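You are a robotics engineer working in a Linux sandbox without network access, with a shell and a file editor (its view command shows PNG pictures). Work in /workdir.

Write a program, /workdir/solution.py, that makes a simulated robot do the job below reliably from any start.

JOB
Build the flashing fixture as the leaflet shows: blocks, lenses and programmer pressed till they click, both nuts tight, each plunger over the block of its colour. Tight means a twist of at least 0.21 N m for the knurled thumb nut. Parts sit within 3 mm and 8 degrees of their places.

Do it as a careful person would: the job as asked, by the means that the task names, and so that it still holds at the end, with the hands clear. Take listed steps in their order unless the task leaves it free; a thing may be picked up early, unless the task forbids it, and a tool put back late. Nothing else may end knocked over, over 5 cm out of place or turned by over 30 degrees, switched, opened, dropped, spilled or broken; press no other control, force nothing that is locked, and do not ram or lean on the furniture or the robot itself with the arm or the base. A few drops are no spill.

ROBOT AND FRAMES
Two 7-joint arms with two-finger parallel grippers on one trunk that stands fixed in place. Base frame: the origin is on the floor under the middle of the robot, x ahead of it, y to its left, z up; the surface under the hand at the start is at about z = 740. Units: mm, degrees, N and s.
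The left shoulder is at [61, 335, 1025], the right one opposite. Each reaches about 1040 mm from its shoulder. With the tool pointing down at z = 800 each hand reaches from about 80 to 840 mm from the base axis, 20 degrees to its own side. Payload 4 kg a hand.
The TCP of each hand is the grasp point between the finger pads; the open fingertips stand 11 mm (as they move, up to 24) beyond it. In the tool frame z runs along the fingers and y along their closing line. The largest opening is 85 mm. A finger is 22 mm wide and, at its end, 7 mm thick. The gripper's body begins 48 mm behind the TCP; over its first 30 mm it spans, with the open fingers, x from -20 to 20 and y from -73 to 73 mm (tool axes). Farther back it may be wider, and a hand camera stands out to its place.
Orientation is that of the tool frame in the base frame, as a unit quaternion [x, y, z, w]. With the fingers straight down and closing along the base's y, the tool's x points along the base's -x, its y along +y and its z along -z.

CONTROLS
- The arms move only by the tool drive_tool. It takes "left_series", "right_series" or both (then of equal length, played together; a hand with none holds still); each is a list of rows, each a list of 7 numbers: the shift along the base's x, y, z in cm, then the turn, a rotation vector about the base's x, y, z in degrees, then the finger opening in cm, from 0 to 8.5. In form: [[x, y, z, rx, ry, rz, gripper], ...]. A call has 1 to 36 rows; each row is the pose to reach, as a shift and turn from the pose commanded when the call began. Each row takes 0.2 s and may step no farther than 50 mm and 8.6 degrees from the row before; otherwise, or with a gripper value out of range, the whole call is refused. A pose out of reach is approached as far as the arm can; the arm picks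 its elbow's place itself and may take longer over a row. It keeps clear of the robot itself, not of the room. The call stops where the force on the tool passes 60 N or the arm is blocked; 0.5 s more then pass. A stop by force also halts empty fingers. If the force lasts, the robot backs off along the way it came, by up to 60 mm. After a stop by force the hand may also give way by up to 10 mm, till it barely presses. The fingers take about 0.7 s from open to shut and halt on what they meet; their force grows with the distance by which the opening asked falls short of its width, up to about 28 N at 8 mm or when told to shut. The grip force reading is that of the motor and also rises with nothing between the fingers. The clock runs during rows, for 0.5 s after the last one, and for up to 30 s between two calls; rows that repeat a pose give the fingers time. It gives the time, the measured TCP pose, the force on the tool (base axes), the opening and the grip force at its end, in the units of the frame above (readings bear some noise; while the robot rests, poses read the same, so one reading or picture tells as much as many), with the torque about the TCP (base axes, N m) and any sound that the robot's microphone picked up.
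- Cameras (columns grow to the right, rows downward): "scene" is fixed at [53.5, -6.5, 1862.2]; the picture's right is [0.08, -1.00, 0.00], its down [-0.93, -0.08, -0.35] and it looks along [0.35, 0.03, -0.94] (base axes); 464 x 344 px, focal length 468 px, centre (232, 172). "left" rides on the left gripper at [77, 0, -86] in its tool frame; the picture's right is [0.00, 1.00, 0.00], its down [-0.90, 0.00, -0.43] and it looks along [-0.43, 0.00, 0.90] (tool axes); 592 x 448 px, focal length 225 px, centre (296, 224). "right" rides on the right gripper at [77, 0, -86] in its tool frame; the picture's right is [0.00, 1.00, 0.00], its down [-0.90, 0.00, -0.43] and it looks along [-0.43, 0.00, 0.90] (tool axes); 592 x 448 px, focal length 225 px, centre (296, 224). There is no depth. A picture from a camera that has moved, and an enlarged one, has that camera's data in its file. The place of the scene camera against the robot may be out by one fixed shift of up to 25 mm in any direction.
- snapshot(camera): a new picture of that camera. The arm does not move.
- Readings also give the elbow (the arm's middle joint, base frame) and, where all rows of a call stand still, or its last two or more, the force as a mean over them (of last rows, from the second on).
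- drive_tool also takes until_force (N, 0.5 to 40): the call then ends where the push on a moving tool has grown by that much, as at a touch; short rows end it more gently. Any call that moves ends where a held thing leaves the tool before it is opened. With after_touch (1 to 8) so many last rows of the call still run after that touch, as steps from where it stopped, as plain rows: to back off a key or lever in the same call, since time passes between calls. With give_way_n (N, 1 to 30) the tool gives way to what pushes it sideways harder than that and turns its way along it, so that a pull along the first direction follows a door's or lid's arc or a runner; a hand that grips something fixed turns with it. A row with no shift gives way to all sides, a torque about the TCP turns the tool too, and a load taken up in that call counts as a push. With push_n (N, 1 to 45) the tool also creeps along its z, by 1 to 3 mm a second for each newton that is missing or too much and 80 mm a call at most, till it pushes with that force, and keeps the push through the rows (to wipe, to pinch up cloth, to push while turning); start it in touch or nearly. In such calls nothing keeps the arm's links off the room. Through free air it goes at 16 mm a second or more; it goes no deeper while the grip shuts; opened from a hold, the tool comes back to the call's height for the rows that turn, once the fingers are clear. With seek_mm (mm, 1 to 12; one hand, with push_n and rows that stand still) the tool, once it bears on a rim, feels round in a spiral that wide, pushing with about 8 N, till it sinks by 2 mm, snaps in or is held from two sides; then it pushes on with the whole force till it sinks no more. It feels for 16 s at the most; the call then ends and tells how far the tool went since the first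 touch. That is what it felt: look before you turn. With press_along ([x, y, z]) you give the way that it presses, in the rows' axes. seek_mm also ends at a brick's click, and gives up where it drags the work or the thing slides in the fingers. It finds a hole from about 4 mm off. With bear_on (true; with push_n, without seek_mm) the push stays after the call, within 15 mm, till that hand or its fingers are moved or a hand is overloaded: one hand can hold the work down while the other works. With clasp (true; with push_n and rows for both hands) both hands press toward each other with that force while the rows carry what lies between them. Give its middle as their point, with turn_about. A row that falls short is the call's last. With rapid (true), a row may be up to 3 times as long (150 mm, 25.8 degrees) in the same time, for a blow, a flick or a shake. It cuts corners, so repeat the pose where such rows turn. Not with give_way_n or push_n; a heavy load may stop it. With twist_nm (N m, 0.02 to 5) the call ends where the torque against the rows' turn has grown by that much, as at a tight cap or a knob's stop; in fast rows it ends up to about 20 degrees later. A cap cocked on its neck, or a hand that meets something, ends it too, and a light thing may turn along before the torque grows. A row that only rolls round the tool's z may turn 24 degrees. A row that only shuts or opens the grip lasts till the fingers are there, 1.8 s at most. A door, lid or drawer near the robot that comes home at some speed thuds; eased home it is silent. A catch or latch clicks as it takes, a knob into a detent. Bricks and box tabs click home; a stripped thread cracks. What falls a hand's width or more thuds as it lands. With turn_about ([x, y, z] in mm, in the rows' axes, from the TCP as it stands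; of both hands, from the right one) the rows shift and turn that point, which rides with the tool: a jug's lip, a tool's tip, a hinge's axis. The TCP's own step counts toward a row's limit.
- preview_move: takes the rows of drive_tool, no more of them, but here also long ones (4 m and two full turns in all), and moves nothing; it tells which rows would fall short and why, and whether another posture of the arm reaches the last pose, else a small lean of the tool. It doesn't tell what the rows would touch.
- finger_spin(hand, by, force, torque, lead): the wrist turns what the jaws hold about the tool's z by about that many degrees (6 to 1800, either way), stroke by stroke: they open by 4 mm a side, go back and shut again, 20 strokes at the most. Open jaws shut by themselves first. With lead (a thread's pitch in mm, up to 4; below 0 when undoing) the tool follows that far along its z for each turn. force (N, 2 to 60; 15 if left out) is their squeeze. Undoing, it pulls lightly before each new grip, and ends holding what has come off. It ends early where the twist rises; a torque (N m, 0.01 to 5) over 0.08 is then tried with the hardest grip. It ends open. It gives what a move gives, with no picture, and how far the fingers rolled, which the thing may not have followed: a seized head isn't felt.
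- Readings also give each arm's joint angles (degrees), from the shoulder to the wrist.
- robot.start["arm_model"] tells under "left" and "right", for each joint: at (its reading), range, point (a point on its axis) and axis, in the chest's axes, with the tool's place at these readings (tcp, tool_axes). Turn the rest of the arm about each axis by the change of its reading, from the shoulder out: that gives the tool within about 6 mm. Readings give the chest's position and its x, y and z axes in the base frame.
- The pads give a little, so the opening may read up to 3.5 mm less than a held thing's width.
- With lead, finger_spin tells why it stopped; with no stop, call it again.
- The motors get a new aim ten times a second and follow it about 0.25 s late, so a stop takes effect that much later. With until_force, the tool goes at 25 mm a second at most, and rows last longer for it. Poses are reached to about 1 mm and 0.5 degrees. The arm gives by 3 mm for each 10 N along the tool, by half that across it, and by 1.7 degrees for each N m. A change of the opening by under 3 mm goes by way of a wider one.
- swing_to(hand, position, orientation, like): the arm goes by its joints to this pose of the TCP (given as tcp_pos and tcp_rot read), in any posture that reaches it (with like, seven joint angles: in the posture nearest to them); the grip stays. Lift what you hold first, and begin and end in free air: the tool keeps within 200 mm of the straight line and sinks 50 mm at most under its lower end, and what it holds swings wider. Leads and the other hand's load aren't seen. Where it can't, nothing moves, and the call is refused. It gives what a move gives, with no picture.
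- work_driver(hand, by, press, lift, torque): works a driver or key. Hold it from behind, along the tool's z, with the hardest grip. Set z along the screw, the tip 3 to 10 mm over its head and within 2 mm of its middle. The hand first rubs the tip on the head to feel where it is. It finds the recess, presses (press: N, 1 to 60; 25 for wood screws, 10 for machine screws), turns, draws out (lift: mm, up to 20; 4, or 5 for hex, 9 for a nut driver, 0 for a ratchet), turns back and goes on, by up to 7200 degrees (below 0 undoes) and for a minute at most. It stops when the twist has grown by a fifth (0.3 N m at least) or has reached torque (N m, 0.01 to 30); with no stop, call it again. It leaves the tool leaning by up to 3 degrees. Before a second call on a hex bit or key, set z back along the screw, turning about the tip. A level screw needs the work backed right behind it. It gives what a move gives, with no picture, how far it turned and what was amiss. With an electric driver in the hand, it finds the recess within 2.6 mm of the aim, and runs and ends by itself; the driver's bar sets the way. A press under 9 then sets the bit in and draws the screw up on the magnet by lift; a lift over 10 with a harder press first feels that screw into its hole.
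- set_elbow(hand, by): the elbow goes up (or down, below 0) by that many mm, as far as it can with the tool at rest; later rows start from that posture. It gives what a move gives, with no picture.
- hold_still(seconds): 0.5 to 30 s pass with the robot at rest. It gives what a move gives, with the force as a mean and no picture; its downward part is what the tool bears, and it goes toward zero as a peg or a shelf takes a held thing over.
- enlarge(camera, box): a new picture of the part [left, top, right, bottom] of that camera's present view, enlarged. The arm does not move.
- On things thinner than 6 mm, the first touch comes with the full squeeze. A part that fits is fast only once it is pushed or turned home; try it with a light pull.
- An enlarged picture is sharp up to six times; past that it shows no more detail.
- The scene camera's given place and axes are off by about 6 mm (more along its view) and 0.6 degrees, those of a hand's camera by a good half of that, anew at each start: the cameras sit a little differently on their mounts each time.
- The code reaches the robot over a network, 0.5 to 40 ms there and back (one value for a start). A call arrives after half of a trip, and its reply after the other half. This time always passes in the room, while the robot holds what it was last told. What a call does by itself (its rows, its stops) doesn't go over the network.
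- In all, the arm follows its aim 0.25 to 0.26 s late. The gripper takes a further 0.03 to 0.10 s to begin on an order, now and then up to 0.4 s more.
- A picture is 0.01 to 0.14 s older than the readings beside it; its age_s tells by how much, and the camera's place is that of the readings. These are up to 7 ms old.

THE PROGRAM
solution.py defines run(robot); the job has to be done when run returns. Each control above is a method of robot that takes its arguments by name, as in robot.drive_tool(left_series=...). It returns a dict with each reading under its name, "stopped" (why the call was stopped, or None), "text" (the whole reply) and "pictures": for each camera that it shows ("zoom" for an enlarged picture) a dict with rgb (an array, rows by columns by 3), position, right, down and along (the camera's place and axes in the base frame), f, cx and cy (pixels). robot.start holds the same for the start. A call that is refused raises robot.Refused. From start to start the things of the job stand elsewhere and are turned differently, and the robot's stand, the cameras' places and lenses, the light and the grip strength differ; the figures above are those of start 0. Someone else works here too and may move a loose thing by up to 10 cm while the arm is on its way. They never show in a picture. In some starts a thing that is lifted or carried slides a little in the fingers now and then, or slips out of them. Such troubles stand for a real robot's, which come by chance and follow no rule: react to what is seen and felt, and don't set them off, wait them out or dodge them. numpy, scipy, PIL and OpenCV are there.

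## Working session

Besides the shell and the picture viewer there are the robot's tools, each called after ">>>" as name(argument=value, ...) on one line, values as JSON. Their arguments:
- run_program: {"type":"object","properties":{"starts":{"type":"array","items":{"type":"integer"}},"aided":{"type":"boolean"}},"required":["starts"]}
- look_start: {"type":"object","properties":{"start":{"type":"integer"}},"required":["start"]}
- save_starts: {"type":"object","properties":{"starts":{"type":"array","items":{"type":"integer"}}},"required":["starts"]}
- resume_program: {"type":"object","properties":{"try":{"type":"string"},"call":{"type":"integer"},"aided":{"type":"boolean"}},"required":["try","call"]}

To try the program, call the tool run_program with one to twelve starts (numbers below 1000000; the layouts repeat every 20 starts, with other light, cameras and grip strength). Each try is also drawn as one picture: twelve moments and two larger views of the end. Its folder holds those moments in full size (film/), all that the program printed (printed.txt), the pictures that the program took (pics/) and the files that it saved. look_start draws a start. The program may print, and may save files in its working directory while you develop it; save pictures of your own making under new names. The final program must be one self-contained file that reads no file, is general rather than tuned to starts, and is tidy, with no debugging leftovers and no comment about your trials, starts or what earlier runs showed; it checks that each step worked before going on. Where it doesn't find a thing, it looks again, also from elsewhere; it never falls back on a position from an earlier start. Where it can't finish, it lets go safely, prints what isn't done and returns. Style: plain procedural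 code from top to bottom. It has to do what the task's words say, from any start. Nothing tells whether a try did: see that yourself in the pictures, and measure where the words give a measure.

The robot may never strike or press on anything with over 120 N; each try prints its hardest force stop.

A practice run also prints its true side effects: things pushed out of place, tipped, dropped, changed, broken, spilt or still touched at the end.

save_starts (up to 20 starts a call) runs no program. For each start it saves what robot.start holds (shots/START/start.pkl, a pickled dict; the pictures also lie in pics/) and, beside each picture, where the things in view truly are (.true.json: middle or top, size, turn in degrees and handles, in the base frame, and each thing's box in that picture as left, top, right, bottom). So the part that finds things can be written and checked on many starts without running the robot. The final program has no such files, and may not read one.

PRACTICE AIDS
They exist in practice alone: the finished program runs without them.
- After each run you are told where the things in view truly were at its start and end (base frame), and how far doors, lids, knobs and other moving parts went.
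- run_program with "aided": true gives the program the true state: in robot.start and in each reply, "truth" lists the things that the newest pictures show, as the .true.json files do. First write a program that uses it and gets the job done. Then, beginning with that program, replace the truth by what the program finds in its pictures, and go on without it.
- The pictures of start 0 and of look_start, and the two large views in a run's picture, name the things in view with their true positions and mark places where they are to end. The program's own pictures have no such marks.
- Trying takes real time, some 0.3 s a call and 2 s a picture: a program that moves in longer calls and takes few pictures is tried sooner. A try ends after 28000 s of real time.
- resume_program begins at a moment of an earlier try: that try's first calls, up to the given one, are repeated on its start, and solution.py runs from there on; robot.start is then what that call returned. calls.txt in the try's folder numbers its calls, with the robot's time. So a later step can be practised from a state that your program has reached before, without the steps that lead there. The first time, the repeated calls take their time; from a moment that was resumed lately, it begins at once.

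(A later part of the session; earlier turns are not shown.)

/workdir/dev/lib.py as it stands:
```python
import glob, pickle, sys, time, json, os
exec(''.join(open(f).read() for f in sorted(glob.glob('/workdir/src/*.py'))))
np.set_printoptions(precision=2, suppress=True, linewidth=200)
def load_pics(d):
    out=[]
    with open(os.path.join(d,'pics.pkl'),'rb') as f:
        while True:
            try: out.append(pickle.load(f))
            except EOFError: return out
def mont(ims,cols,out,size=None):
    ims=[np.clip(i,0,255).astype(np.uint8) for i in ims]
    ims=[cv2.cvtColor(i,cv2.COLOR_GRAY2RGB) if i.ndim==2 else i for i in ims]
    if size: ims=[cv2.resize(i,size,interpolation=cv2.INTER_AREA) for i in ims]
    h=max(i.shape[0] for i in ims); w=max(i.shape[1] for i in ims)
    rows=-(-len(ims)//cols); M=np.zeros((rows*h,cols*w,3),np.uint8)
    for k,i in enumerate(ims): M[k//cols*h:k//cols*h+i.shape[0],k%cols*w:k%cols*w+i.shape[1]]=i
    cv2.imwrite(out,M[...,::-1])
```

>>> run_program(starts=[0,1,2,3,4,5,6,8,9,10], aided=true)

```text
start 0: the program ran to its end; ended at 89 s after 61 calls; force stops 0; side effects: none; picture: runs/010_start0/film.png
truly, at the start (base frame, mm): blue fixture base middle [440.0, 30.0, 798.0], turned -90.0 degrees; brown nest plate middle [405.0, 387.0, 760.0], turned 0.0 degrees; silver bridge bar middle [405.0, 317.0, 761.0], turned 0.0 degrees; short brass bush middle [380.0, 495.0, 748.0], turned 174.0 degrees; long black sleeve middle [227.0, 119.0, 760.0], turned 140.0 degrees; short brass bush middle [292.0, 112.0, 748.0], turned 152.0 degrees; long black sleeve middle [289.0, 66.0, 760.0], turned 140.0 degrees; white nest ring middle [297.0, -96.0, 748.0], turned -105.0 degrees; red plunger middle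 [349.0, -319.0, 752.0], turned 75.0 degrees; white nest ring middle [562.0, -113.0, 748.0], turned 82.0 degrees; yellow plunger middle [537.0, -46.0, 748.0], turned 24.0 degrees; white nest ring middle [592.0, -360.0, 748.0], turned -139.0 degrees; blue plunger middle [260.0, -315.0, 756.0], turned 42.0 degrees; knurled thumb nut middle [232.0, -380.0, 747.0], turned -69.0 degrees; knurled thumb nut middle [270.0, -456.0, 747.0], turned -136.0 degrees; red probe block middle [344.0, -207.0, 756.0], turned 68.0 degrees
truly, at the end (base frame, mm): blue fixture base middle [440.0, 30.0, 798.0], turned -90.0 degrees; brown nest plate middle [405.0, 387.0, 760.0], turned 0.0 degrees; silver bridge bar middle [405.0, 317.0, 761.0], turned 0.0 degrees; short brass bush middle [380.0, 495.0, 748.0], turned 174.0 degrees; long black sleeve middle [227.0, 119.0, 760.0], turned 140.0 degrees; short brass bush middle [292.0, 112.0, 748.0], turned 152.0 degrees; long black sleeve middle [289.0, 66.0, 760.0], turned 140.0 degrees; white nest ring middle [297.0, -96.0, 748.0], turned -105.0 degrees; red plunger middle [349.0, -319.0, 752.0], turned 75.0 degrees; white nest ring middle [562.0, -113.0, 748.0], turned 82.0 degrees; yellow plunger middle [537.0, -46.0, 748.0], turned 24.0 degrees; white nest ring middle [592.0, -360.0, 748.0], turned -139.0 degrees; blue plunger middle [260.0, -315.0, 756.0], turned 42.0 degrees; knurled thumb nut middle [232.0, -380.0, 747.0], turned -69.0 degrees; knurled thumb nut middle [270.0, -456.0, 747.0], turned -136.0 degrees; red probe block middle [344.0, -207.0, 756.0], turned 68.0 degrees

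start 1: the program ran to its end; ended at 104 s after 75 calls; force stops 0; side effects: none; picture: runs/010_start1/film.png
truly, at the start (base frame, mm): blue fixture base middle [490.0, 130.0, 798.0], turned -90.0 degrees; brown nest plate middle [448.0, 505.0, 760.0], turned 2.0 degrees; silver bridge bar middle [450.0, 435.0, 761.0], turned 2.0 degrees; short brass bush middle [400.0, 186.0, 748.0], turned -5.0 degrees; long black sleeve middle [664.0, 388.0, 760.0], turned 57.0 degrees; short brass bush middle [610.0, 105.0, 748.0], turned -140.0 degrees; long black sleeve middle [378.0, 266.0, 760.0], turned -30.0 degrees; white nest ring middle [511.0, -83.0, 752.0], turned 17.0 degrees; red plunger middle [612.0, 22.0, 748.0], turned -45.0 degrees; white nest ring middle [323.0, -233.0, 752.0], turned -57.0 degrees; yellow plunger middle [359.0, 97.0, 748.0], turned -25.0 degrees; white nest ring middle [656.0, -222.0, 748.0], turned -5.0 degrees; blue plunger middle [295.0, -73.0, 756.0], turned 102.0 degrees; knurled thumb nut middle [356.0, -7.0, 747.0], turned 17.0 degrees; knurled thumb nut middle [447.0, -349.0, 747.0], turned -173.0 degrees; red probe block middle [345.0, -60.0, 756.0], turned -91.0 degrees
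truly, at the end (base frame, mm): blue fixture base middle [490.0, 130.0, 798.0], turned -90.0 degrees; brown nest plate middle [448.0, 505.0, 760.0], turned 2.0 degrees; silver bridge bar middle [450.0, 435.0, 761.0], turned 2.0 degrees; short brass bush middle [400.0, 186.0, 748.0], turned -5.0 degrees; long black sleeve middle [664.0, 388.0, 760.0], turned 57.0 degrees; short brass bush middle [610.0, 105.0, 748.0], turned -140.0 degrees; long black sleeve middle [378.0, 266.0, 760.0], turned -30.0 degrees; white nest ring middle [511.0, -83.0, 752.0], turned 17.0 degrees; red plunger middle [612.0, 22.0, 748.0], turned -45.0 degrees; yellow plunger middle [359.0, 97.0, 748.0], turned -25.0 degrees; white nest ring middle [656.0, -222.0, 748.0], turned -5.0 degrees; blue plunger middle [295.0, -73.0, 756.0], turned 102.0 degrees; knurled thumb nut middle [356.0, -7.0, 747.0], turned 17.0 degrees; knurled thumb nut middle [447.0, -349.0, 747.0], turned -173.0 degrees; red probe block middle [345.0, -60.0, 756.0], turned -91.0 degrees; yellow probe block middle [516.0, -351.0, 752.0], turned 25.0 degrees

start 2: the program ran to its end; ended at 88 s after 60 calls; force stops 0; side effects: none; picture: runs/010_start2/film.png
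truly, at the start (base frame, mm): blue fixture base middle [440.0, -20.0, 798.0], turned -90.0 degrees; brown nest plate middle [409.0, 362.0, 760.0], turned -8.0 degrees; silver bridge bar middle [400.0, 292.0, 761.0], turned -8.0 degrees; short brass bush middle [321.0, 61.0, 748.0], turned 133.0 degrees; long black sleeve middle [551.0, -33.0, 760.0], turned 83.0 degrees; short brass bush middle [243.0, -33.0, 748.0], turned -9.0 degrees; long black sleeve middle [567.0, 148.0, 760.0], turned 80.0 degrees; white nest ring middle [592.0, -287.0, 748.0], turned 139.0 degrees; red plunger middle [295.0, -51.0, 748.0], turned -151.0 degrees; white nest ring middle [470.0, -331.0, 752.0], turned 117.0 degrees; yellow plunger middle [228.0, -216.0, 748.0], turned -159.0 degrees; white nest ring middle [323.0, -226.0, 752.0], turned 76.0 degrees; blue plunger middle [584.0, -213.0, 748.0], turned -9.0 degrees; knurled thumb nut middle [298.0, -522.0, 747.0], turned 24.0 degrees; knurled thumb nut middle [616.0, -398.0, 747.0], turned -121.0 degrees; red probe block middle [298.0, -290.0, 756.0], turned -17.0 degrees
truly, at the end (base frame, mm): blue fixture base middle [440.0, -20.0, 798.0], turned -90.0 degrees; brown nest plate middle [409.0, 362.0, 760.0], turned -8.0 degrees; silver bridge bar middle [400.0, 292.0, 761.0], turned -8.0 degrees; short brass bush middle [321.0, 61.0, 748.0], turned 133.0 degrees; long black sleeve middle [551.0, -33.0, 760.0], turned 83.0 degrees; short brass bush middle [243.0, -33.0, 748.0], turned -9.0 degrees; long black sleeve middle [567.0, 148.0, 760.0], turned 80.0 degrees; white nest ring middle [592.0, -287.0, 748.0], turned 139.0 degrees; red plunger middle [295.0, -51.0, 748.0], turned -151.0 degrees; white nest ring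 middle [470.0, -331.0, 752.0], turned 117.0 degrees; yellow plunger middle [228.0, -216.0, 748.0], turned -159.0 degrees; white nest ring middle [323.0, -226.0, 752.0], turned 76.0 degrees; blue plunger middle [584.0, -213.0, 748.0], turned -9.0 degrees; knurled thumb nut middle [298.0, -522.0, 747.0], turned 24.0 degrees; knurled thumb nut middle [616.0, -398.0, 747.0], turned -121.0 degrees; red probe block middle [298.0, -290.0, 756.0], turned -17.0 degrees

start 3: the program ran to its end; ended at 102 s after 72 calls; force stops 0; side effects: none; picture: runs/010_start3/film.png
truly, at the start (base frame, mm): blue fixture base middle [490.0, 30.0, 798.0], turned -90.0 degrees; brown nest plate middle [455.0, 387.0, 760.0], turned 0.0 degrees; silver bridge bar middle [455.0, 317.0, 761.0], turned 0.0 degrees; short brass bush middle [300.0, 125.0, 748.0], turned -8.0 degrees; long black sleeve middle [608.0, 193.0, 760.0], turned 162.0 degrees; short brass bush middle [600.0, 135.0, 748.0], turned -133.0 degrees; long black sleeve middle [466.0, 500.0, 760.0], turned -127.0 degrees; white nest ring middle [351.0, 72.0, 748.0], turned 89.0 degrees; red plunger middle [649.0, -214.0, 748.0], turned 144.0 degrees; white nest ring middle [496.0, -341.0, 752.0], turned -71.0 degrees; yellow plunger middle [607.0, 67.0, 748.0], turned 151.0 degrees; white nest ring middle [318.0, -60.0, 748.0], turned -11.0 degrees; blue plunger middle [386.0, 7.0, 748.0], turned -84.0 degrees; knurled thumb nut middle [392.0, -473.0, 747.0], turned 20.0 degrees; knurled thumb nut middle [362.0, -416.0, 747.0], turned -15.0 degrees; red probe block middle [623.0, -443.0, 752.0], turned 166.0 degrees
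truly, at the end (base frame, mm): blue fixture base middle [490.0, 30.0, 798.0], turned -90.0 degrees; brown nest plate middle [455.0, 387.0, 760.0], turned 0.0 degrees; silver bridge bar middle [455.0, 317.0, 761.0], turned 0.0 degrees; short brass bush middle [300.0, 125.0, 748.0], turned -8.0 degrees; long black sleeve middle [608.0, 193.0, 760.0], turned 162.0 degrees; short brass bush middle [600.0, 135.0, 748.0], turned -133.0 degrees; long black sleeve middle [466.0, 500.0, 760.0], turned -127.0 degrees; white nest ring middle [351.0, 72.0, 748.0], turned 89.0 degrees; red plunger middle [649.0, -214.0, 748.0], turned 144.0 degrees; white nest ring middle [496.0, -341.0, 752.0], turned -71.0 degrees; yellow plunger middle [607.0, 67.0, 748.0], turned 151.0 degrees; white nest ring middle [318.0, -60.0, 748.0], turned -11.0 degrees; blue plunger middle [386.0, 7.0, 748.0], turned -84.0 degrees; knurled thumb nut middle [392.0, -473.0, 747.0], turned 20.0 degrees; knurled thumb nut middle [362.0, -416.0, 747.0], turned -15.0 degrees; red probe block middle [623.0, -443.0, 752.0], turned 166.0 degrees

start 4: the program ran to its end; ended at 95 s after 66 calls; force stops 0; side effects: none; picture: runs/010_start4/film.png
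truly, at the start (base frame, mm): blue fixture base middle [462.0, 206.0, 798.0], turned 35.0 degrees; brown nest plate middle [502.0, 534.0, 760.0], turned 0.0 degrees; silver bridge bar middle [501.0, 464.0, 761.0], turned 0.0 degrees; short brass bush middle [401.0, 400.0, 752.0], turned -90.0 degrees; long black sleeve middle [680.0, 253.0, 760.0], turned -35.0 degrees; short brass bush middle [420.0, 367.0, 752.0], turned 90.0 degrees; long black sleeve middle [502.0, 661.0, 760.0], turned 86.0 degrees; white nest ring middle [667.0, 83.0, 748.0], turned -8.0 degrees; red plunger middle [340.0, -189.0, 754.0], turned -76.0 degrees; white nest ring middle [457.0, -178.0, 752.0], turned 63.0 degrees; yellow plunger middle [395.0, 46.0, 748.0], turned -59.0 degrees; white nest ring middle [779.0, -71.0, 748.0], turned -81.0 degrees; blue plunger middle [588.0, -223.0, 755.0], turned 115.0 degrees; knurled thumb nut middle [538.0, -111.0, 751.0], turned 165.0 degrees; knurled thumb nut middle [405.0, -264.0, 747.0], turned 167.0 degrees; red probe block middle [391.0, -119.0, 756.0], turned -45.0 degrees
truly, at the end (base frame, mm): blue fixture base middle [462.0, 206.0, 798.0], turned 35.0 degrees; brown nest plate middle [502.0, 534.0, 760.0], turned 0.0 degrees; silver bridge bar middle [501.0, 464.0, 761.0], turned 0.0 degrees; short brass bush middle [401.0, 400.0, 752.0], turned -90.0 degrees; long black sleeve middle [680.0, 253.0, 760.0], turned -35.0 degrees; short brass bush middle [420.0, 367.0, 752.0], turned 90.0 degrees; long black sleeve middle [502.0, 661.0, 760.0], turned 86.0 degrees; white nest ring middle [667.0, 83.0, 748.0], turned -8.0 degrees; red plunger middle [340.0, -189.0, 754.0], turned -76.0 degrees; white nest ring middle [457.0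, -178.0, 752.0], turned 63.0 degrees; yellow plunger middle [395.0, 46.0, 748.0], turned -59.0 degrees; white nest ring middle [779.0, -71.0, 748.0], turned -81.0 degrees; blue plunger middle [588.0, -223.0, 755.0], turned 115.0 degrees; knurled thumb nut middle [538.0, -111.0, 751.0], turned 165.0 degrees; red probe block middle [391.0, -119.0, 756.0], turned -45.0 degrees; yellow probe block middle [718.0, -219.0, 752.0], turned 0.0 degrees

start 5: the program ran to its end; ended at 95 s after 66 calls; force stops 0; side effects: none; picture: runs/010_start5/film.png
truly, at the start (base frame, mm): blue fixture base middle [490.0, 130.0, 798.0], turned -90.0 degrees; brown nest plate middle [471.0, 494.0, 760.0], turned -5.0 degrees; silver bridge bar middle [464.0, 424.0, 761.0], turned -5.0 degrees; short brass bush middle [491.0, 333.0, 752.0], turned -60.0 degrees; long black sleeve middle [273.0, 420.0, 760.0], turned -171.0 degrees; short brass bush middle [355.0, 338.0, 752.0], turned 143.0 degrees; long black sleeve middle [302.0, 190.0, 760.0], turned 39.0 degrees; white nest ring middle [611.0, 110.0, 748.0], turned 85.0 degrees; red plunger middle [517.0, -116.0, 752.0], turned -6.0 degrees; white nest ring middle [371.0, 35.0, 748.0], turned 7.0 degrees; yellow plunger middle [384.0, -90.0, 752.0], turned 66.0 degrees; white nest ring middle [653.0, -162.0, 748.0], turned -79.0 degrees; blue plunger middle [291.0, -244.0, 754.0], turned -102.0 degrees; knurled thumb nut middle [448.0, -241.0, 751.0], turned 131.0 degrees; knurled thumb nut middle [281.0, 114.0, 747.0], turned 104.0 degrees; red probe block middle [321.0, -176.0, 756.0], turned 47.0 degrees
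truly, at the end (base frame, mm): blue fixture base middle [490.0, 130.0, 798.0], turned -90.0 degrees; brown nest plate middle [471.0, 494.0, 760.0], turned -5.0 degrees; silver bridge bar middle [464.0, 424.0, 761.0], turned -5.0 degrees; short brass bush middle [491.0, 333.0, 752.0], turned -60.0 degrees; long black sleeve middle [273.0, 420.0, 760.0], turned -171.0 degrees; short brass bush middle [355.0, 338.0, 752.0], turned 143.0 degrees; long black sleeve middle [302.0, 190.0, 760.0], turned 39.0 degrees; white nest ring middle [611.0, 110.0, 748.0], turned 85.0 degrees; red plunger middle [517.0, -116.0, 752.0], turned -6.0 degrees; white nest ring middle [371.0, 35.0, 748.0], turned 7.0 degrees; yellow plunger middle [384.0, -90.0, 752.0], turned 66.0 degrees; white nest ring middle [653.0, -162.0, 748.0], turned -79.0 degrees; blue plunger middle [291.0, -244.0, 754.0], turned -102.0 degrees; knurled thumb nut middle [448.0, -241.0, 751.0], turned 131.0 degrees; knurled thumb nut middle [281.0, 114.0, 747.0], turned 104.0 degrees; red probe block middle [321.0, -176.0, 756.0], turned 47.0 degrees

start 6: the program ran to its end; ended at 98 s after 67 calls; force stops 0; side effects: none; picture: runs/010_start6/film.png
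truly, at the start (base frame, mm): blue fixture base middle [540.0, 180.0, 798.0], turned -90.0 degrees; brown nest plate middle [504.0, 544.0, 760.0], turned -2.0 degrees; silver bridge bar middle [502.0, 474.0, 761.0], turned -2.0 degrees; short brass bush middle [371.0, 424.0, 752.0], turned 45.0 degrees; long black sleeve middle [392.0, 260.0, 760.0], turned -55.0 degrees; short brass bush middle [668.0, 319.0, 748.0], turned -49.0 degrees; long black sleeve middle [697.0, 397.0, 760.0], turned 1.0 degrees; white nest ring middle [675.0, 46.0, 748.0], turned 171.0 degrees; red plunger middle [480.0, -3.0, 756.0], turned 50.0 degrees; white nest ring middle [532.0, -95.0, 752.0], turned 61.0 degrees; yellow plunger middle [419.0, -196.0, 752.0], turned 116.0 degrees; white nest ring middle [465.0, -255.0, 750.0], turned -105.0 degrees; blue plunger middle [557.0, -292.0, 748.0], turned 98.0 degrees; knurled thumb nut middle [724.0, -264.0, 747.0], turned 164.0 degrees; knurled thumb nut middle [776.0, -136.0, 747.0], turned -23.0 degrees; red probe block middle [426.0, 84.0, 752.0], turned 6.0 degrees
truly, at the end (base frame, mm): blue fixture base middle [540.0, 180.0, 798.0], turned -90.0 degrees; brown nest plate middle [504.0, 544.0, 760.0], turned -2.0 degrees; silver bridge bar middle [502.0, 474.0, 761.0], turned -2.0 degrees; short brass bush middle [371.0, 424.0, 752.0], turned 45.0 degrees; long black sleeve middle [392.0, 260.0, 760.0], turned -55.0 degrees; short brass bush middle [668.0, 319.0, 748.0], turned -49.0 degrees; long black sleeve middle [697.0, 397.0, 760.0], turned 1.0 degrees; white nest ring middle [675.0, 46.0, 748.0], turned 171.0 degrees; red plunger middle [480.0, -3.0, 756.0], turned 50.0 degrees; white nest ring middle [532.0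, -95.0, 752.0], turned 61.0 degrees; yellow plunger middle [419.0, -196.0, 752.0], turned 116.0 degrees; white nest ring middle [465.0, -255.0, 750.0], turned -105.0 degrees; blue plunger middle [557.0, -292.0, 748.0], turned 98.0 degrees; knurled thumb nut middle [724.0, -264.0, 747.0], turned 164.0 degrees; knurled thumb nut middle [776.0, -136.0, 747.0], turned -23.0 degrees; red probe block middle [426.0, 84.0, 752.0], turned 6.0 degrees

start 8: the program ran to its end; ended at 92 s after 66 calls; force stops 0; side effects: none; picture: runs/010_start8/film.png
truly, at the start (base frame, mm): blue fixture base middle [490.0, 130.0, 798.0], turned -90.0 degrees; brown nest plate middle [457.0, 477.0, 760.0], turned 0.0 degrees; silver bridge bar middle [457.0, 407.0, 761.0], turned 0.0 degrees; short brass bush middle [343.0, 173.0, 748.0], turned 24.0 degrees; long black sleeve middle [606.0, 140.0, 760.0], turned 133.0 degrees; short brass bush middle [271.0, 414.0, 748.0], turned -95.0 degrees; long black sleeve middle [624.0, 355.0, 760.0], turned 104.0 degrees; white nest ring middle [289.0, 60.0, 748.0], turned 164.0 degrees; red plunger middle [471.0, -246.0, 752.0], turned -1.0 degrees; white nest ring middle [495.0, -354.0, 748.0], turned 149.0 degrees; yellow plunger middle [267.0, -192.0, 749.0], turned 39.0 degrees; white nest ring middle [383.0, 53.0, 748.0], turned -11.0 degrees; blue plunger middle [440.0, -68.0, 752.0], turned 90.0 degrees; knurled thumb nut middle [411.0, -227.0, 751.0], turned 82.0 degrees; knurled thumb nut middle [646.0, -219.0, 747.0], turned 77.0 degrees; red probe block middle [382.0, -154.0, 756.0], turned 21.0 degrees
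truly, at the end (base frame, mm): blue fixture base middle [490.0, 130.0, 798.0], turned -90.0 degrees; brown nest plate middle [457.0, 477.0, 760.0], turned 0.0 degrees; silver bridge bar middle [457.0, 407.0, 761.0], turned 0.0 degrees; short brass bush middle [343.0, 173.0, 748.0], turned 24.0 degrees; long black sleeve middle [606.0, 140.0, 760.0], turned 133.0 degrees; short brass bush middle [271.0, 414.0, 748.0], turned -95.0 degrees; long black sleeve middle [624.0, 355.0, 760.0], turned 104.0 degrees; white nest ring middle [289.0, 60.0, 748.0], turned 164.0 degrees; red plunger middle [471.0, -246.0, 752.0], turned -1.0 degrees; white nest ring middle [383.0, 53.0, 748.0], turned -11.0 degrees; blue plunger middle [440.0, -68.0, 752.0], turned 90.0 degrees; knurled thumb nut middle [411.0, -227.0, 751.0], turned 82.0 degrees; knurled thumb nut middle [646.0, -219.0, 747.0], turned 77.0 degrees; red probe block middle [382.0, -154.0, 756.0], turned 21.0 degrees; yellow probe block middle [522.0, -228.0, 756.0], turned 139.0 degrees; blue probe block middle [694.0, -284.0, 752.0], turned -118.0 degrees

start 9: the program ran to its end; ended at 93 s after 66 calls; force stops 0; side effects: none; picture: runs/010_start9/film.png
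truly, at the start (base frame, mm): blue fixture base middle [490.0, 180.0, 798.0], turned -90.0 degrees; brown nest plate middle [489.0, 548.0, 760.0], turned -2.0 degrees; silver bridge bar middle [486.0, 478.0, 761.0], turned -2.0 degrees; short brass bush middle [297.0, 189.0, 748.0], turned -78.0 degrees; long black sleeve middle [399.0, 413.0, 764.0], turned 9.0 degrees; short brass bush middle [618.0, 272.0, 748.0], turned 46.0 degrees; long black sleeve middle [614.0, 172.0, 760.0], turned -23.0 degrees; white nest ring middle [631.0, -134.0, 750.0], turned -156.0 degrees; red plunger middle [341.0, 114.0, 748.0], turned -158.0 degrees; white nest ring middle [386.0, -140.0, 752.0], turned 166.0 degrees; yellow plunger middle [447.0, -204.0, 752.0], turned -101.0 degrees; white nest ring middle [733.0, -179.0, 748.0], turned -33.0 degrees; blue plunger middle [484.0, -301.0, 748.0], turned 89.0 degrees; knurled thumb nut middle [490.0, -193.0, 751.0], turned -66.0 degrees; knurled thumb nut middle [284.0, -110.0, 747.0], turned -163.0 degrees; red probe block middle [646.0, -47.0, 752.0], turned 94.0 degrees
truly, at the end (base frame, mm): blue fixture base middle [490.0, 180.0, 798.0], turned -90.0 degrees; brown nest plate middle [489.0, 548.0, 760.0], turned -2.0 degrees; silver bridge bar middle [486.0, 478.0, 761.0], turned -2.0 degrees; short brass bush middle [297.0, 189.0, 748.0], turned -78.0 degrees; long black sleeve middle [399.0, 413.0, 764.0], turned 9.0 degrees; short brass bush middle [618.0, 272.0, 748.0], turned 46.0 degrees; long black sleeve middle [614.0, 172.0, 760.0], turned -23.0 degrees; white nest ring middle [631.0, -134.0, 750.0], turned -156.0 degrees; red plunger middle [341.0, 114.0, 748.0], turned -158.0 degrees; white nest ring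 middle [386.0, -140.0, 752.0], turned 166.0 degrees; yellow plunger middle [447.0, -204.0, 752.0], turned -101.0 degrees; white nest ring middle [733.0, -179.0, 748.0], turned -33.0 degrees; blue plunger middle [484.0, -301.0, 748.0], turned 89.0 degrees; knurled thumb nut middle [490.0, -193.0, 751.0], turned -66.0 degrees; knurled thumb nut middle [284.0, -110.0, 747.0], turned -163.0 degrees; red probe block middle [646.0, -47.0, 752.0], turned 94.0 degrees

start 10: the program ran to its end; ended at 111 s after 78 calls; force stops 0; side effects: none; picture: runs/010_start10/film.png
truly, at the start (base frame, mm): blue fixture base middle [490.0, 130.0, 798.0], turned -90.0 degrees; brown nest plate middle [440.0, 473.0, 760.0], turned 1.0 degrees; silver bridge bar middle [440.0, 403.0, 761.0], turned 1.0 degrees; short brass bush middle [621.0, 312.0, 748.0], turned 134.0 degrees; long black sleeve middle [390.0, 155.0, 760.0], turned 23.0 degrees; short brass bush middle [335.0, 244.0, 748.0], turned 116.0 degrees; long black sleeve middle [334.0, 160.0, 760.0], turned -167.0 degrees; white nest ring middle [334.0, -179.0, 752.0], turned -77.0 degrees; red plunger middle [293.0, -64.0, 757.0], turned 98.0 degrees; white nest ring middle [371.0, 19.0, 748.0], turned 149.0 degrees; yellow plunger middle [442.0, -65.0, 752.0], turned 71.0 degrees; white nest ring middle [637.0, -337.0, 748.0], turned 32.0 degrees; blue plunger middle [278.0, -155.0, 748.0], turned -155.0 degrees; knurled thumb nut middle [337.0, -368.0, 747.0], turned 179.0 degrees; knurled thumb nut middle [323.0, 90.0, 747.0], turned -11.0 degrees; red probe block middle [480.0, -360.0, 752.0], turned -25.0 degrees
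truly, at the end (base frame, mm): blue fixture base middle [490.0, 130.0, 798.0], turned -90.0 degrees; brown nest plate middle [440.0, 473.0, 760.0], turned 1.0 degrees; silver bridge bar middle [440.0, 403.0, 761.0], turned 1.0 degrees; short brass bush middle [621.0, 312.0, 748.0], turned 134.0 degrees; long black sleeve middle [390.0, 155.0, 760.0], turned 23.0 degrees; short brass bush middle [335.0, 244.0, 748.0], turned 116.0 degrees; long black sleeve middle [334.0, 160.0, 760.0], turned -167.0 degrees; white nest ring middle [334.0, -179.0, 752.0], turned -77.0 degrees; red plunger middle [293.0, -64.0, 757.0], turned 98.0 degrees; white nest ring middle [371.0, 19.0, 748.0], turned 149.0 degrees; yellow plunger middle [442.0, -65.0, 752.0], turned 71.0 degrees; white nest ring middle [637.0, -337.0, 748.0], turned 32.0 degrees; blue plunger middle [278.0, -155.0, 748.0], turned -155.0 degrees; knurled thumb nut middle [337.0, -368.0, 747.0], turned 179.0 degrees; knurled thumb nut middle [323.0, 90.0, 747.0], turned -11.0 degrees; red probe block middle [480.0, -360.0, 752.0], turned -25.0 degrees
```

```bash
ls /workdir/runs
```

```text
002_start0
003_start0
004_start0
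005_start0
006_start0
006_start3
007_start0
008_start0
009_start7
010_start0
010_start1
010_start10
010_start2
010_start3
010_start4
010_start5
010_start6
010_start8
010_start9
```

>>> run_program(starts=[7,11,12,13,14,15,16,17,18,19], aided=true)

```text
start 7: the program ran to its end; ended at 103 s after 72 calls; force stops 0; side effects: none; picture: runs/011_start7/film.png
truly, at the start (base frame, mm): blue fixture base middle [640.0, 80.0, 798.0], turned -90.0 degrees; brown nest plate middle [605.0, 437.0, 760.0], turned 0.0 degrees; silver bridge bar middle [605.0, 367.0, 761.0], turned 0.0 degrees; short brass bush middle [497.0, 92.0, 748.0], turned -91.0 degrees; long black sleeve middle [420.0, 343.0, 760.0], turned -124.0 degrees; short brass bush middle [746.0, 220.0, 748.0], turned 54.0 degrees; long black sleeve middle [742.0, 312.0, 764.0], turned -164.0 degrees; white nest ring middle [663.0, -237.0, 752.0], turned 99.0 degrees; red plunger middle [443.0, -312.0, 757.0], turned 84.0 degrees; white nest ring middle [888.0, -292.0, 748.0], turned -25.0 degrees; yellow plunger middle [581.0, -101.0, 758.0], turned -175.0 degrees; white nest ring middle [547.0, -278.0, 752.0], turned 68.0 degrees; blue plunger middle [538.0, 26.0, 748.0], turned 127.0 degrees; knurled thumb nut middle [480.0, -138.0, 751.0], turned 95.0 degrees; knurled thumb nut middle [434.0, -214.0, 747.0], turned 116.0 degrees; red probe block middle [824.0, -244.0, 752.0], turned 163.0 degrees
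truly, at the end (base frame, mm): blue fixture base middle [640.0, 80.0, 798.0], turned -90.0 degrees; brown nest plate middle [605.0, 437.0, 760.0], turned 0.0 degrees; silver bridge bar middle [605.0, 367.0, 761.0], turned 0.0 degrees; short brass bush middle [497.0, 92.0, 748.0], turned -91.0 degrees; long black sleeve middle [420.0, 343.0, 760.0], turned -124.0 degrees; short brass bush middle [746.0, 220.0, 748.0], turned 54.0 degrees; long black sleeve middle [742.0, 312.0, 764.0], turned -164.0 degrees; white nest ring middle [663.0, -237.0, 752.0], turned 99.0 degrees; white nest ring middle [888.0, -292.0, 748.0], turned -25.0 degrees; yellow plunger middle [581.0, -101.0, 758.0], turned -175.0 degrees; white nest ring middle [547.0, -278.0, 752.0], turned 68.0 degrees; blue plunger middle [538.0, 26.0, 748.0], turned 127.0 degrees; knurled thumb nut middle [480.0, -138.0, 751.0], turned 95.0 degrees; knurled thumb nut middle [434.0, -214.0, 747.0], turned 116.0 degrees; red probe block middle [824.0, -244.0, 752.0], turned 163.0 degrees; yellow probe block middle [434.0, 68.0, 752.0], turned 42.0 degrees

start 11: the program ran to its end; ended at 91 s after 65 calls; force stops 0; side effects: none; picture: runs/011_start11/film.png
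truly, at the start (base frame, mm): blue fixture base middle [488.0, 159.0, 798.0], turned 176.0 degrees; brown nest plate middle [505.0, 487.0, 760.0], turned 0.0 degrees; silver bridge bar middle [505.0, 417.0, 761.0], turned 0.0 degrees; short brass bush middle [602.0, 257.0, 748.0], turned 105.0 degrees; long black sleeve middle [701.0, 354.0, 760.0], turned 131.0 degrees; short brass bush middle [327.0, 268.0, 748.0], turned -142.0 degrees; long black sleeve middle [519.0, 366.0, 764.0], turned -57.0 degrees; white nest ring middle [351.0, 34.0, 748.0], turned 176.0 degrees; red plunger middle [528.0, 13.0, 748.0], turned 106.0 degrees; white nest ring middle [466.0, -68.0, 752.0], turned 137.0 degrees; yellow plunger middle [457.0, 15.0, 748.0], turned 151.0 degrees; white nest ring middle [531.0, -387.0, 748.0], turned -109.0 degrees; blue plunger middle [471.0, -276.0, 756.0], turned -171.0 degrees; knurled thumb nut middle [637.0, 23.0, 747.0], turned 68.0 degrees; knurled thumb nut middle [572.0, -84.0, 751.0], turned 64.0 degrees; red probe block middle [570.0, -251.0, 756.0], turned -47.0 degrees
truly, at the end (base frame, mm): blue fixture base middle [488.0, 159.0, 798.0], turned 176.0 degrees; brown nest plate middle [505.0, 487.0, 760.0], turned 0.0 degrees; silver bridge bar middle [505.0, 417.0, 761.0], turned 0.0 degrees; short brass bush middle [602.0, 257.0, 748.0], turned 105.0 degrees; long black sleeve middle [701.0, 354.0, 760.0], turned 131.0 degrees; short brass bush middle [327.0, 268.0, 748.0], turned -142.0 degrees; long black sleeve middle [519.0, 366.0, 764.0], turned -57.0 degrees; white nest ring middle [351.0, 34.0, 748.0], turned 176.0 degrees; red plunger middle [528.0, 13.0, 748.0], turned 106.0 degrees; white nest ring middle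 [466.0, -68.0, 752.0], turned 137.0 degrees; yellow plunger middle [457.0, 15.0, 748.0], turned 151.0 degrees; white nest ring middle [531.0, -387.0, 748.0], turned -109.0 degrees; blue plunger middle [471.0, -276.0, 756.0], turned -171.0 degrees; knurled thumb nut middle [637.0, 23.0, 747.0], turned 68.0 degrees; knurled thumb nut middle [572.0, -84.0, 751.0], turned 64.0 degrees; red probe block middle [570.0, -251.0, 756.0], turned -47.0 degrees

start 12: the program ran to its end; ended at 94 s after 69 calls; force stops 0; side effects: none; picture: runs/011_start12/film.png
truly, at the start (base frame, mm): blue fixture base middle [436.0, 115.0, 798.0], turned 85.0 degrees; brown nest plate middle [406.0, 494.0, 760.0], turned 0.0 degrees; silver bridge bar middle [406.0, 424.0, 761.0], turned 0.0 degrees; short brass bush middle [569.0, 203.0, 748.0], turned -140.0 degrees; long black sleeve middle [314.0, 247.0, 760.0], turned -40.0 degrees; short brass bush middle [545.0, 266.0, 748.0], turned -41.0 degrees; long black sleeve middle [304.0, 378.0, 764.0], turned -145.0 degrees; white nest ring middle [627.0, -199.0, 748.0], turned 65.0 degrees; red plunger middle [537.0, -358.0, 748.0], turned -89.0 degrees; white nest ring middle [297.0, -151.0, 752.0], turned -112.0 degrees; yellow plunger middle [575.0, 0.0, 748.0], turned 93.0 degrees; white nest ring middle [375.0, -259.0, 752.0], turned 81.0 degrees; blue plunger middle [262.0, -306.0, 748.0], turned -154.0 degrees; knurled thumb nut middle [324.0, 61.0, 747.0], turned 160.0 degrees; knurled thumb nut middle [272.0, -6.0, 747.0], turned -70.0 degrees; red probe block middle [301.0, -66.0, 756.0], turned -169.0 degrees
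truly, at the end (base frame, mm): blue fixture base middle [436.0, 115.0, 798.0], turned 85.0 degrees; brown nest plate middle [406.0, 494.0, 760.0], turned 0.0 degrees; silver bridge bar middle [406.0, 424.0, 761.0], turned 0.0 degrees; short brass bush middle [569.0, 203.0, 748.0], turned -140.0 degrees; long black sleeve middle [314.0, 247.0, 760.0], turned -40.0 degrees; short brass bush middle [545.0, 266.0, 748.0], turned -41.0 degrees; long black sleeve middle [304.0, 378.0, 764.0], turned -145.0 degrees; white nest ring middle [627.0, -199.0, 748.0], turned 65.0 degrees; red plunger middle [537.0, -358.0, 748.0], turned -89.0 degrees; white nest ring middle [297.0, -151.0, 752.0], turned -112.0 degrees; yellow plunger middle [575.0, 0.0, 748.0], turned 93.0 degrees; white nest ring middle [375.0, -259.0, 752.0], turned 81.0 degrees; blue plunger middle [262.0, -306.0, 748.0], turned -154.0 degrees; knurled thumb nut middle [324.0, 61.0, 747.0], turned 160.0 degrees; knurled thumb nut middle [272.0, -6.0, 747.0], turned -70.0 degrees; red probe block middle [301.0, -66.0, 756.0], turned -169.0 degrees

start 13: the program ran to its end; ended at 97 s after 67 calls; force stops 0; side effects: none; picture: runs/011_start13/film.png
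truly, at the start (base frame, mm): blue fixture base middle [440.0, 80.0, 798.0], turned -90.0 degrees; brown nest plate middle [424.0, 432.0, 760.0], turned -1.0 degrees; silver bridge bar middle [423.0, 362.0, 761.0], turned -1.0 degrees; short brass bush middle [329.0, 146.0, 748.0], turned 25.0 degrees; long black sleeve middle [274.0, 187.0, 760.0], turned 168.0 degrees; short brass bush middle [457.0, 299.0, 752.0], turned 27.0 degrees; long black sleeve middle [552.0, 284.0, 764.0], turned 20.0 degrees; white nest ring middle [441.0, -142.0, 752.0], turned -59.0 degrees; red plunger middle [703.0, -178.0, 748.0], turned 121.0 degrees; white nest ring middle [572.0, -10.0, 748.0], turned -47.0 degrees; yellow plunger middle [345.0, 50.0, 748.0], turned 171.0 degrees; white nest ring middle [362.0, -127.0, 752.0], turned -55.0 degrees; blue plunger middle [485.0, -328.0, 756.0], turned -155.0 degrees; knurled thumb nut middle [274.0, -255.0, 751.0], turned 127.0 degrees; knurled thumb nut middle [304.0, -45.0, 747.0], turned -151.0 degrees; red probe block middle [453.0, -248.0, 756.0], turned -147.0 degrees
truly, at the end (base frame, mm): blue fixture base middle [440.0, 80.0, 798.0], turned -90.0 degrees; brown nest plate middle [424.0, 432.0, 760.0], turned -1.0 degrees; silver bridge bar middle [423.0, 362.0, 761.0], turned -1.0 degrees; short brass bush middle [329.0, 146.0, 748.0], turned 25.0 degrees; long black sleeve middle [274.0, 187.0, 760.0], turned 168.0 degrees; short brass bush middle [457.0, 299.0, 752.0], turned 27.0 degrees; long black sleeve middle [552.0, 284.0, 764.0], turned 20.0 degrees; white nest ring middle [441.0, -142.0, 752.0], turned -59.0 degrees; red plunger middle [703.0, -178.0, 748.0], turned 121.0 degrees; white nest ring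 middle [572.0, -10.0, 748.0], turned -47.0 degrees; yellow plunger middle [345.0, 50.0, 748.0], turned 171.0 degrees; white nest ring middle [362.0, -127.0, 752.0], turned -55.0 degrees; blue plunger middle [485.0, -328.0, 756.0], turned -155.0 degrees; knurled thumb nut middle [274.0, -255.0, 751.0], turned 127.0 degrees; knurled thumb nut middle [304.0, -45.0, 747.0], turned -151.0 degrees; red probe block middle [453.0, -248.0, 756.0], turned -147.0 degrees

start 14: the program ran to its end; ended at 105 s after 75 calls; force stops 0; side effects: none; picture: runs/011_start14/film.png
truly, at the start (base frame, mm): blue fixture base middle [488.0, 122.0, 798.0], turned -180.0 degrees; brown nest plate middle [479.0, 381.0, 760.0], turned -1.0 degrees; silver bridge bar middle [478.0, 311.0, 761.0], turned -1.0 degrees; short brass bush middle [311.0, 102.0, 748.0], turned -160.0 degrees; long black sleeve middle [559.0, 235.0, 764.0], turned 149.0 degrees; short brass bush middle [387.0, 7.0, 748.0], turned -95.0 degrees; long black sleeve middle [414.0, 226.0, 764.0], turned -5.0 degrees; white nest ring middle [537.0, -111.0, 748.0], turned 50.0 degrees; red plunger middle [620.0, -275.0, 748.0], turned 171.0 degrees; white nest ring middle [558.0, 1.0, 748.0], turned 106.0 degrees; yellow plunger middle [606.0, -392.0, 748.0], turned -76.0 degrees; white nest ring middle [510.0, -411.0, 748.0], turned -147.0 degrees; blue plunger middle [295.0, -182.0, 755.0], turned -116.0 degrees; knurled thumb nut middle [321.0, 19.0, 747.0], turned -116.0 degrees; knurled thumb nut middle [331.0, -349.0, 752.0], turned -120.0 degrees; red probe block middle [464.0, -126.0, 752.0], turned 118.0 degrees
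truly, at the end (base frame, mm): blue fixture base middle [488.0, 122.0, 798.0], turned -180.0 degrees; brown nest plate middle [479.0, 381.0, 760.0], turned -1.0 degrees; silver bridge bar middle [478.0, 311.0, 761.0], turned -1.0 degrees; short brass bush middle [311.0, 102.0, 748.0], turned -160.0 degrees; long black sleeve middle [559.0, 235.0, 764.0], turned 149.0 degrees; short brass bush middle [387.0, 7.0, 748.0], turned -95.0 degrees; long black sleeve middle [414.0, 226.0, 764.0], turned -5.0 degrees; white nest ring middle [537.0, -111.0, 748.0], turned 50.0 degrees; red plunger middle [620.0, -275.0, 748.0], turned 171.0 degrees; white nest ring middle [558.0, 1.0, 748.0], turned 106.0 degrees; yellow plunger middle [606.0, -392.0, 748.0], turned -76.0 degrees; white nest ring middle [510.0, -411.0, 748.0], turned -147.0 degrees; blue plunger middle [295.0, -182.0, 755.0], turned -116.0 degrees; knurled thumb nut middle [321.0, 19.0, 747.0], turned -116.0 degrees; knurled thumb nut middle [331.0, -349.0, 752.0], turned -120.0 degrees; red probe block middle [464.0, -126.0, 752.0], turned 118.0 degrees

start 15: the program ran to its end; ended at 94 s after 66 calls; force stops 0; side effects: none; picture: runs/011_start15/film.png
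truly, at the start (base frame, mm): blue fixture base middle [540.0, 180.0, 798.0], turned -90.0 degrees; brown nest plate middle [505.0, 524.0, 760.0], turned 0.0 degrees; silver bridge bar middle [506.0, 454.0, 761.0], turned 0.0 degrees; short brass bush middle [397.0, 284.0, 748.0], turned -179.0 degrees; long black sleeve middle [641.0, 281.0, 760.0], turned -94.0 degrees; short brass bush middle [658.0, 162.0, 748.0], turned -67.0 degrees; long black sleeve middle [469.0, 632.0, 760.0], turned -30.0 degrees; white nest ring middle [414.0, -21.0, 752.0], turned 82.0 degrees; red plunger middle [367.0, -165.0, 752.0], turned 161.0 degrees; white nest ring middle [658.0, 80.0, 748.0], turned -172.0 degrees; yellow plunger middle [398.0, 53.0, 748.0], turned 160.0 degrees; white nest ring middle [514.0, -75.0, 752.0], turned -56.0 degrees; blue plunger middle [701.0, -267.0, 748.0], turned -118.0 degrees; knurled thumb nut middle [416.0, 195.0, 747.0], turned 179.0 degrees; knurled thumb nut middle [427.0, -87.0, 751.0], turned -99.0 degrees; red probe block middle [468.0, -198.0, 756.0], turned -12.0 degrees
truly, at the end (base frame, mm): blue fixture base middle [540.0, 180.0, 798.0], turned -90.0 degrees; brown nest plate middle [505.0, 524.0, 760.0], turned 0.0 degrees; silver bridge bar middle [506.0, 454.0, 761.0], turned 0.0 degrees; short brass bush middle [397.0, 284.0, 748.0], turned -179.0 degrees; long black sleeve middle [641.0, 281.0, 760.0], turned -94.0 degrees; short brass bush middle [658.0, 162.0, 748.0], turned -67.0 degrees; long black sleeve middle [469.0, 632.0, 760.0], turned -30.0 degrees; white nest ring middle [414.0, -21.0, 752.0], turned 82.0 degrees; red plunger middle [367.0, -165.0, 752.0], turned 161.0 degrees; white nest ring middle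 [658.0, 80.0, 748.0], turned -172.0 degrees; yellow plunger middle [398.0, 53.0, 748.0], turned 160.0 degrees; white nest ring middle [514.0, -75.0, 752.0], turned -56.0 degrees; blue plunger middle [701.0, -267.0, 748.0], turned -118.0 degrees; knurled thumb nut middle [416.0, 195.0, 747.0], turned 179.0 degrees; knurled thumb nut middle [427.0, -87.0, 751.0], turned -99.0 degrees; red probe block middle [468.0, -198.0, 756.0], turned -12.0 degrees

start 16: the program ran to its end; ended at 107 s after 75 calls; force stops 0; side effects: none; picture: runs/011_start16/film.png
truly, at the start (base frame, mm): blue fixture base middle [540.0, 180.0, 798.0], turned -90.0 degrees; brown nest plate middle [517.0, 559.0, 760.0], turned 1.0 degrees; silver bridge bar middle [519.0, 489.0, 761.0], turned 1.0 degrees; short brass bush middle [660.0, 421.0, 752.0], turned 85.0 degrees; long black sleeve middle [380.0, 281.0, 760.0], turned -78.0 degrees; short brass bush middle [674.0, 253.0, 748.0], turned 148.0 degrees; long black sleeve middle [507.0, 430.0, 764.0], turned -31.0 degrees; white nest ring middle [647.0, 79.0, 748.0], turned -175.0 degrees; red plunger middle [567.0, -244.0, 754.0], turned 45.0 degrees; white nest ring middle [352.0, 56.0, 748.0], turned -135.0 degrees; yellow plunger middle [655.0, -127.0, 758.0], turned 102.0 degrees; white nest ring middle [440.0, -312.0, 748.0], turned 166.0 degrees; blue plunger middle [676.0, -278.0, 748.0], turned 70.0 degrees; knurled thumb nut middle [516.0, -279.0, 747.0], turned 95.0 degrees; knurled thumb nut middle [348.0, 205.0, 747.0], turned 13.0 degrees; red probe block middle [397.0, 177.0, 752.0], turned -157.0 degrees
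truly, at the end (base frame, mm): blue fixture base middle [540.0, 180.0, 798.0], turned -90.0 degrees; brown nest plate middle [517.0, 559.0, 760.0], turned 1.0 degrees; silver bridge bar middle [519.0, 489.0, 761.0], turned 1.0 degrees; short brass bush middle [660.0, 421.0, 752.0], turned 85.0 degrees; long black sleeve middle [380.0, 281.0, 760.0], turned -78.0 degrees; short brass bush middle [674.0, 253.0, 748.0], turned 148.0 degrees; long black sleeve middle [507.0, 430.0, 764.0], turned -31.0 degrees; white nest ring middle [647.0, 79.0, 748.0], turned -175.0 degrees; red plunger middle [567.0, -244.0, 754.0], turned 45.0 degrees; white nest ring middle [352.0, 56.0, 748.0], turned -135.0 degrees; yellow plunger middle [655.0, -127.0, 758.0], turned 102.0 degrees; white nest ring middle [440.0, -312.0, 748.0], turned 166.0 degrees; blue plunger middle [676.0, -278.0, 748.0], turned 70.0 degrees; knurled thumb nut middle [516.0, -279.0, 747.0], turned 95.0 degrees; knurled thumb nut middle [348.0, 205.0, 747.0], turned 13.0 degrees; red probe block middle [397.0, 177.0, 752.0], turned -157.0 degrees

start 17: the program ran to its end; ended at 87 s after 62 calls; force stops 0; side effects: none; picture: runs/011_start17/film.png
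truly, at the start (base frame, mm): blue fixture base middle [490.0, 30.0, 798.0], turned -90.0 degrees; brown nest plate middle [455.0, 387.0, 760.0], turned 0.0 degrees; silver bridge bar middle [455.0, 317.0, 761.0], turned 0.0 degrees; short brass bush middle [278.0, 301.0, 748.0], turned -44.0 degrees; long black sleeve middle [437.0, 266.0, 764.0], turned -90.0 degrees; short brass bush middle [634.0, 233.0, 748.0], turned 58.0 degrees; long black sleeve middle [320.0, 118.0, 760.0], turned -64.0 degrees; white nest ring middle [378.0, -13.0, 748.0], turned -24.0 degrees; red plunger middle [648.0, -298.0, 748.0], turned -21.0 degrees; white nest ring middle [478.0, -357.0, 752.0], turned 147.0 degrees; yellow plunger middle [295.0, 54.0, 748.0], turned -150.0 degrees; white nest ring middle [388.0, -195.0, 752.0], turned -125.0 degrees; blue plunger middle [557.0, -390.0, 757.0], turned 165.0 degrees; knurled thumb nut middle [320.0, -107.0, 747.0], turned -131.0 degrees; knurled thumb nut middle [607.0, -83.0, 747.0], turned 74.0 degrees; red probe block middle [273.0, -297.0, 752.0], turned 31.0 degrees
truly, at the end (base frame, mm): blue fixture base middle [490.0, 30.0, 798.0], turned -90.0 degrees; brown nest plate middle [455.0, 387.0, 760.0], turned 0.0 degrees; silver bridge bar middle [455.0, 317.0, 761.0], turned 0.0 degrees; short brass bush middle [278.0, 301.0, 748.0], turned -44.0 degrees; long black sleeve middle [437.0, 266.0, 764.0], turned -90.0 degrees; short brass bush middle [634.0, 233.0, 748.0], turned 58.0 degrees; long black sleeve middle [320.0, 118.0, 760.0], turned -64.0 degrees; white nest ring middle [378.0, -13.0, 748.0], turned -24.0 degrees; red plunger middle [648.0, -298.0, 748.0], turned -21.0 degrees; white nest ring middle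 [478.0, -357.0, 752.0], turned 147.0 degrees; yellow plunger middle [295.0, 54.0, 748.0], turned -150.0 degrees; white nest ring middle [388.0, -195.0, 752.0], turned -125.0 degrees; blue plunger middle [557.0, -390.0, 757.0], turned 165.0 degrees; knurled thumb nut middle [320.0, -107.0, 747.0], turned -131.0 degrees; knurled thumb nut middle [607.0, -83.0, 747.0], turned 74.0 degrees; red probe block middle [273.0, -297.0, 752.0], turned 31.0 degrees

start 18: the program ran to its end; ended at 95 s after 64 calls; force stops 0; side effects: none; picture: runs/011_start18/film.png
truly, at the start (base frame, mm): blue fixture base middle [490.0, -20.0, 798.0], turned -90.0 degrees; brown nest plate middle [440.0, 354.0, 760.0], turned 3.0 degrees; silver bridge bar middle [443.0, 284.0, 761.0], turned 3.0 degrees; short brass bush middle [291.0, 112.0, 748.0], turned 54.0 degrees; long black sleeve middle [286.0, -6.0, 760.0], turned 117.0 degrees; short brass bush middle [633.0, -17.0, 748.0], turned -154.0 degrees; long black sleeve middle [576.0, -92.0, 760.0], turned -72.0 degrees; white nest ring middle [373.0, -55.0, 748.0], turned 136.0 degrees; red plunger middle [617.0, -313.0, 754.0], turned 36.0 degrees; white nest ring middle [289.0, -152.0, 748.0], turned -90.0 degrees; yellow plunger middle [539.0, -417.0, 756.0], turned -162.0 degrees; white nest ring middle [476.0, -394.0, 752.0], turned -57.0 degrees; blue plunger middle [311.0, -362.0, 756.0], turned 48.0 degrees; knurled thumb nut middle [279.0, -244.0, 747.0], turned 19.0 degrees; knurled thumb nut middle [584.0, -145.0, 747.0], turned 113.0 degrees; red probe block middle [359.0, -214.0, 756.0], turned -102.0 degrees
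truly, at the end (base frame, mm): blue fixture base middle [490.0, -20.0, 798.0], turned -90.0 degrees; brown nest plate middle [440.0, 354.0, 760.0], turned 3.0 degrees; silver bridge bar middle [443.0, 284.0, 761.0], turned 3.0 degrees; short brass bush middle [291.0, 112.0, 748.0], turned 54.0 degrees; long black sleeve middle [286.0, -6.0, 760.0], turned 117.0 degrees; short brass bush middle [633.0, -17.0, 748.0], turned -154.0 degrees; long black sleeve middle [576.0, -92.0, 760.0], turned -72.0 degrees; white nest ring middle [373.0, -55.0, 748.0], turned 136.0 degrees; red plunger middle [617.0, -313.0, 754.0], turned 36.0 degrees; white nest ring middle [289.0, -152.0, 748.0], turned -90.0 degrees; yellow plunger middle [539.0, -417.0, 756.0], turned -162.0 degrees; white nest ring middle [476.0, -394.0, 752.0], turned -57.0 degrees; blue plunger middle [311.0, -362.0, 756.0], turned 48.0 degrees; knurled thumb nut middle [279.0, -244.0, 747.0], turned 19.0 degrees; knurled thumb nut middle [584.0, -145.0, 747.0], turned 113.0 degrees; red probe block middle [359.0, -214.0, 756.0], turned -102.0 degrees

start 19: the program ran to its end; ended at 97 s after 64 calls; force stops 0; side effects: none; picture: runs/011_start19/film.png
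truly, at the start (base frame, mm): blue fixture base middle [440.0, 30.0, 798.0], turned -90.0 degrees; brown nest plate middle [405.0, 387.0, 760.0], turned 0.0 degrees; silver bridge bar middle [405.0, 317.0, 761.0], turned 0.0 degrees; short brass bush middle [395.0, 509.0, 748.0], turned -37.0 degrees; long black sleeve middle [354.0, 275.0, 764.0], turned -59.0 degrees; short brass bush middle [583.0, 234.0, 748.0], turned 131.0 degrees; long black sleeve middle [532.0, 187.0, 760.0], turned -96.0 degrees; white nest ring middle [566.0, -404.0, 750.0], turned -112.0 degrees; red plunger middle [340.0, -277.0, 752.0], turned 91.0 degrees; white nest ring middle [453.0, -265.0, 752.0], turned -90.0 degrees; yellow plunger middle [245.0, -280.0, 756.0], turned 85.0 degrees; white nest ring middle [471.0, -181.0, 752.0], turned -144.0 degrees; blue plunger middle [316.0, -20.0, 748.0], turned -31.0 degrees; knurled thumb nut middle [234.0, -160.0, 747.0], turned -146.0 degrees; knurled thumb nut middle [380.0, -366.0, 751.0], turned -178.0 degrees; red probe block middle [314.0, -443.0, 752.0], turned 10.0 degrees
truly, at the end (base frame, mm): blue fixture base middle [440.0, 30.0, 798.0], turned -90.0 degrees; brown nest plate middle [405.0, 387.0, 760.0], turned 0.0 degrees; silver bridge bar middle [405.0, 317.0, 761.0], turned 0.0 degrees; short brass bush middle [395.0, 509.0, 748.0], turned -37.0 degrees; long black sleeve middle [354.0, 275.0, 764.0], turned -59.0 degrees; short brass bush middle [583.0, 234.0, 748.0], turned 131.0 degrees; long black sleeve middle [532.0, 187.0, 760.0], turned -96.0 degrees; white nest ring middle [566.0, -404.0, 750.0], turned -112.0 degrees; red plunger middle [340.0, -277.0, 752.0], turned 91.0 degrees; white nest ring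 middle [453.0, -265.0, 752.0], turned -90.0 degrees; yellow plunger middle [245.0, -280.0, 756.0], turned 85.0 degrees; white nest ring middle [471.0, -181.0, 752.0], turned -144.0 degrees; blue plunger middle [316.0, -20.0, 748.0], turned -31.0 degrees; knurled thumb nut middle [234.0, -160.0, 747.0], turned -146.0 degrees; knurled thumb nut middle [380.0, -366.0, 751.0], turned -178.0 degrees; red probe block middle [314.0, -443.0, 752.0], turned 10.0 degrees
```

```bash
cd /workdir
grep -l False runs/01[01]*/log.txt; du -sh runs
```

```text
712M	runs
```

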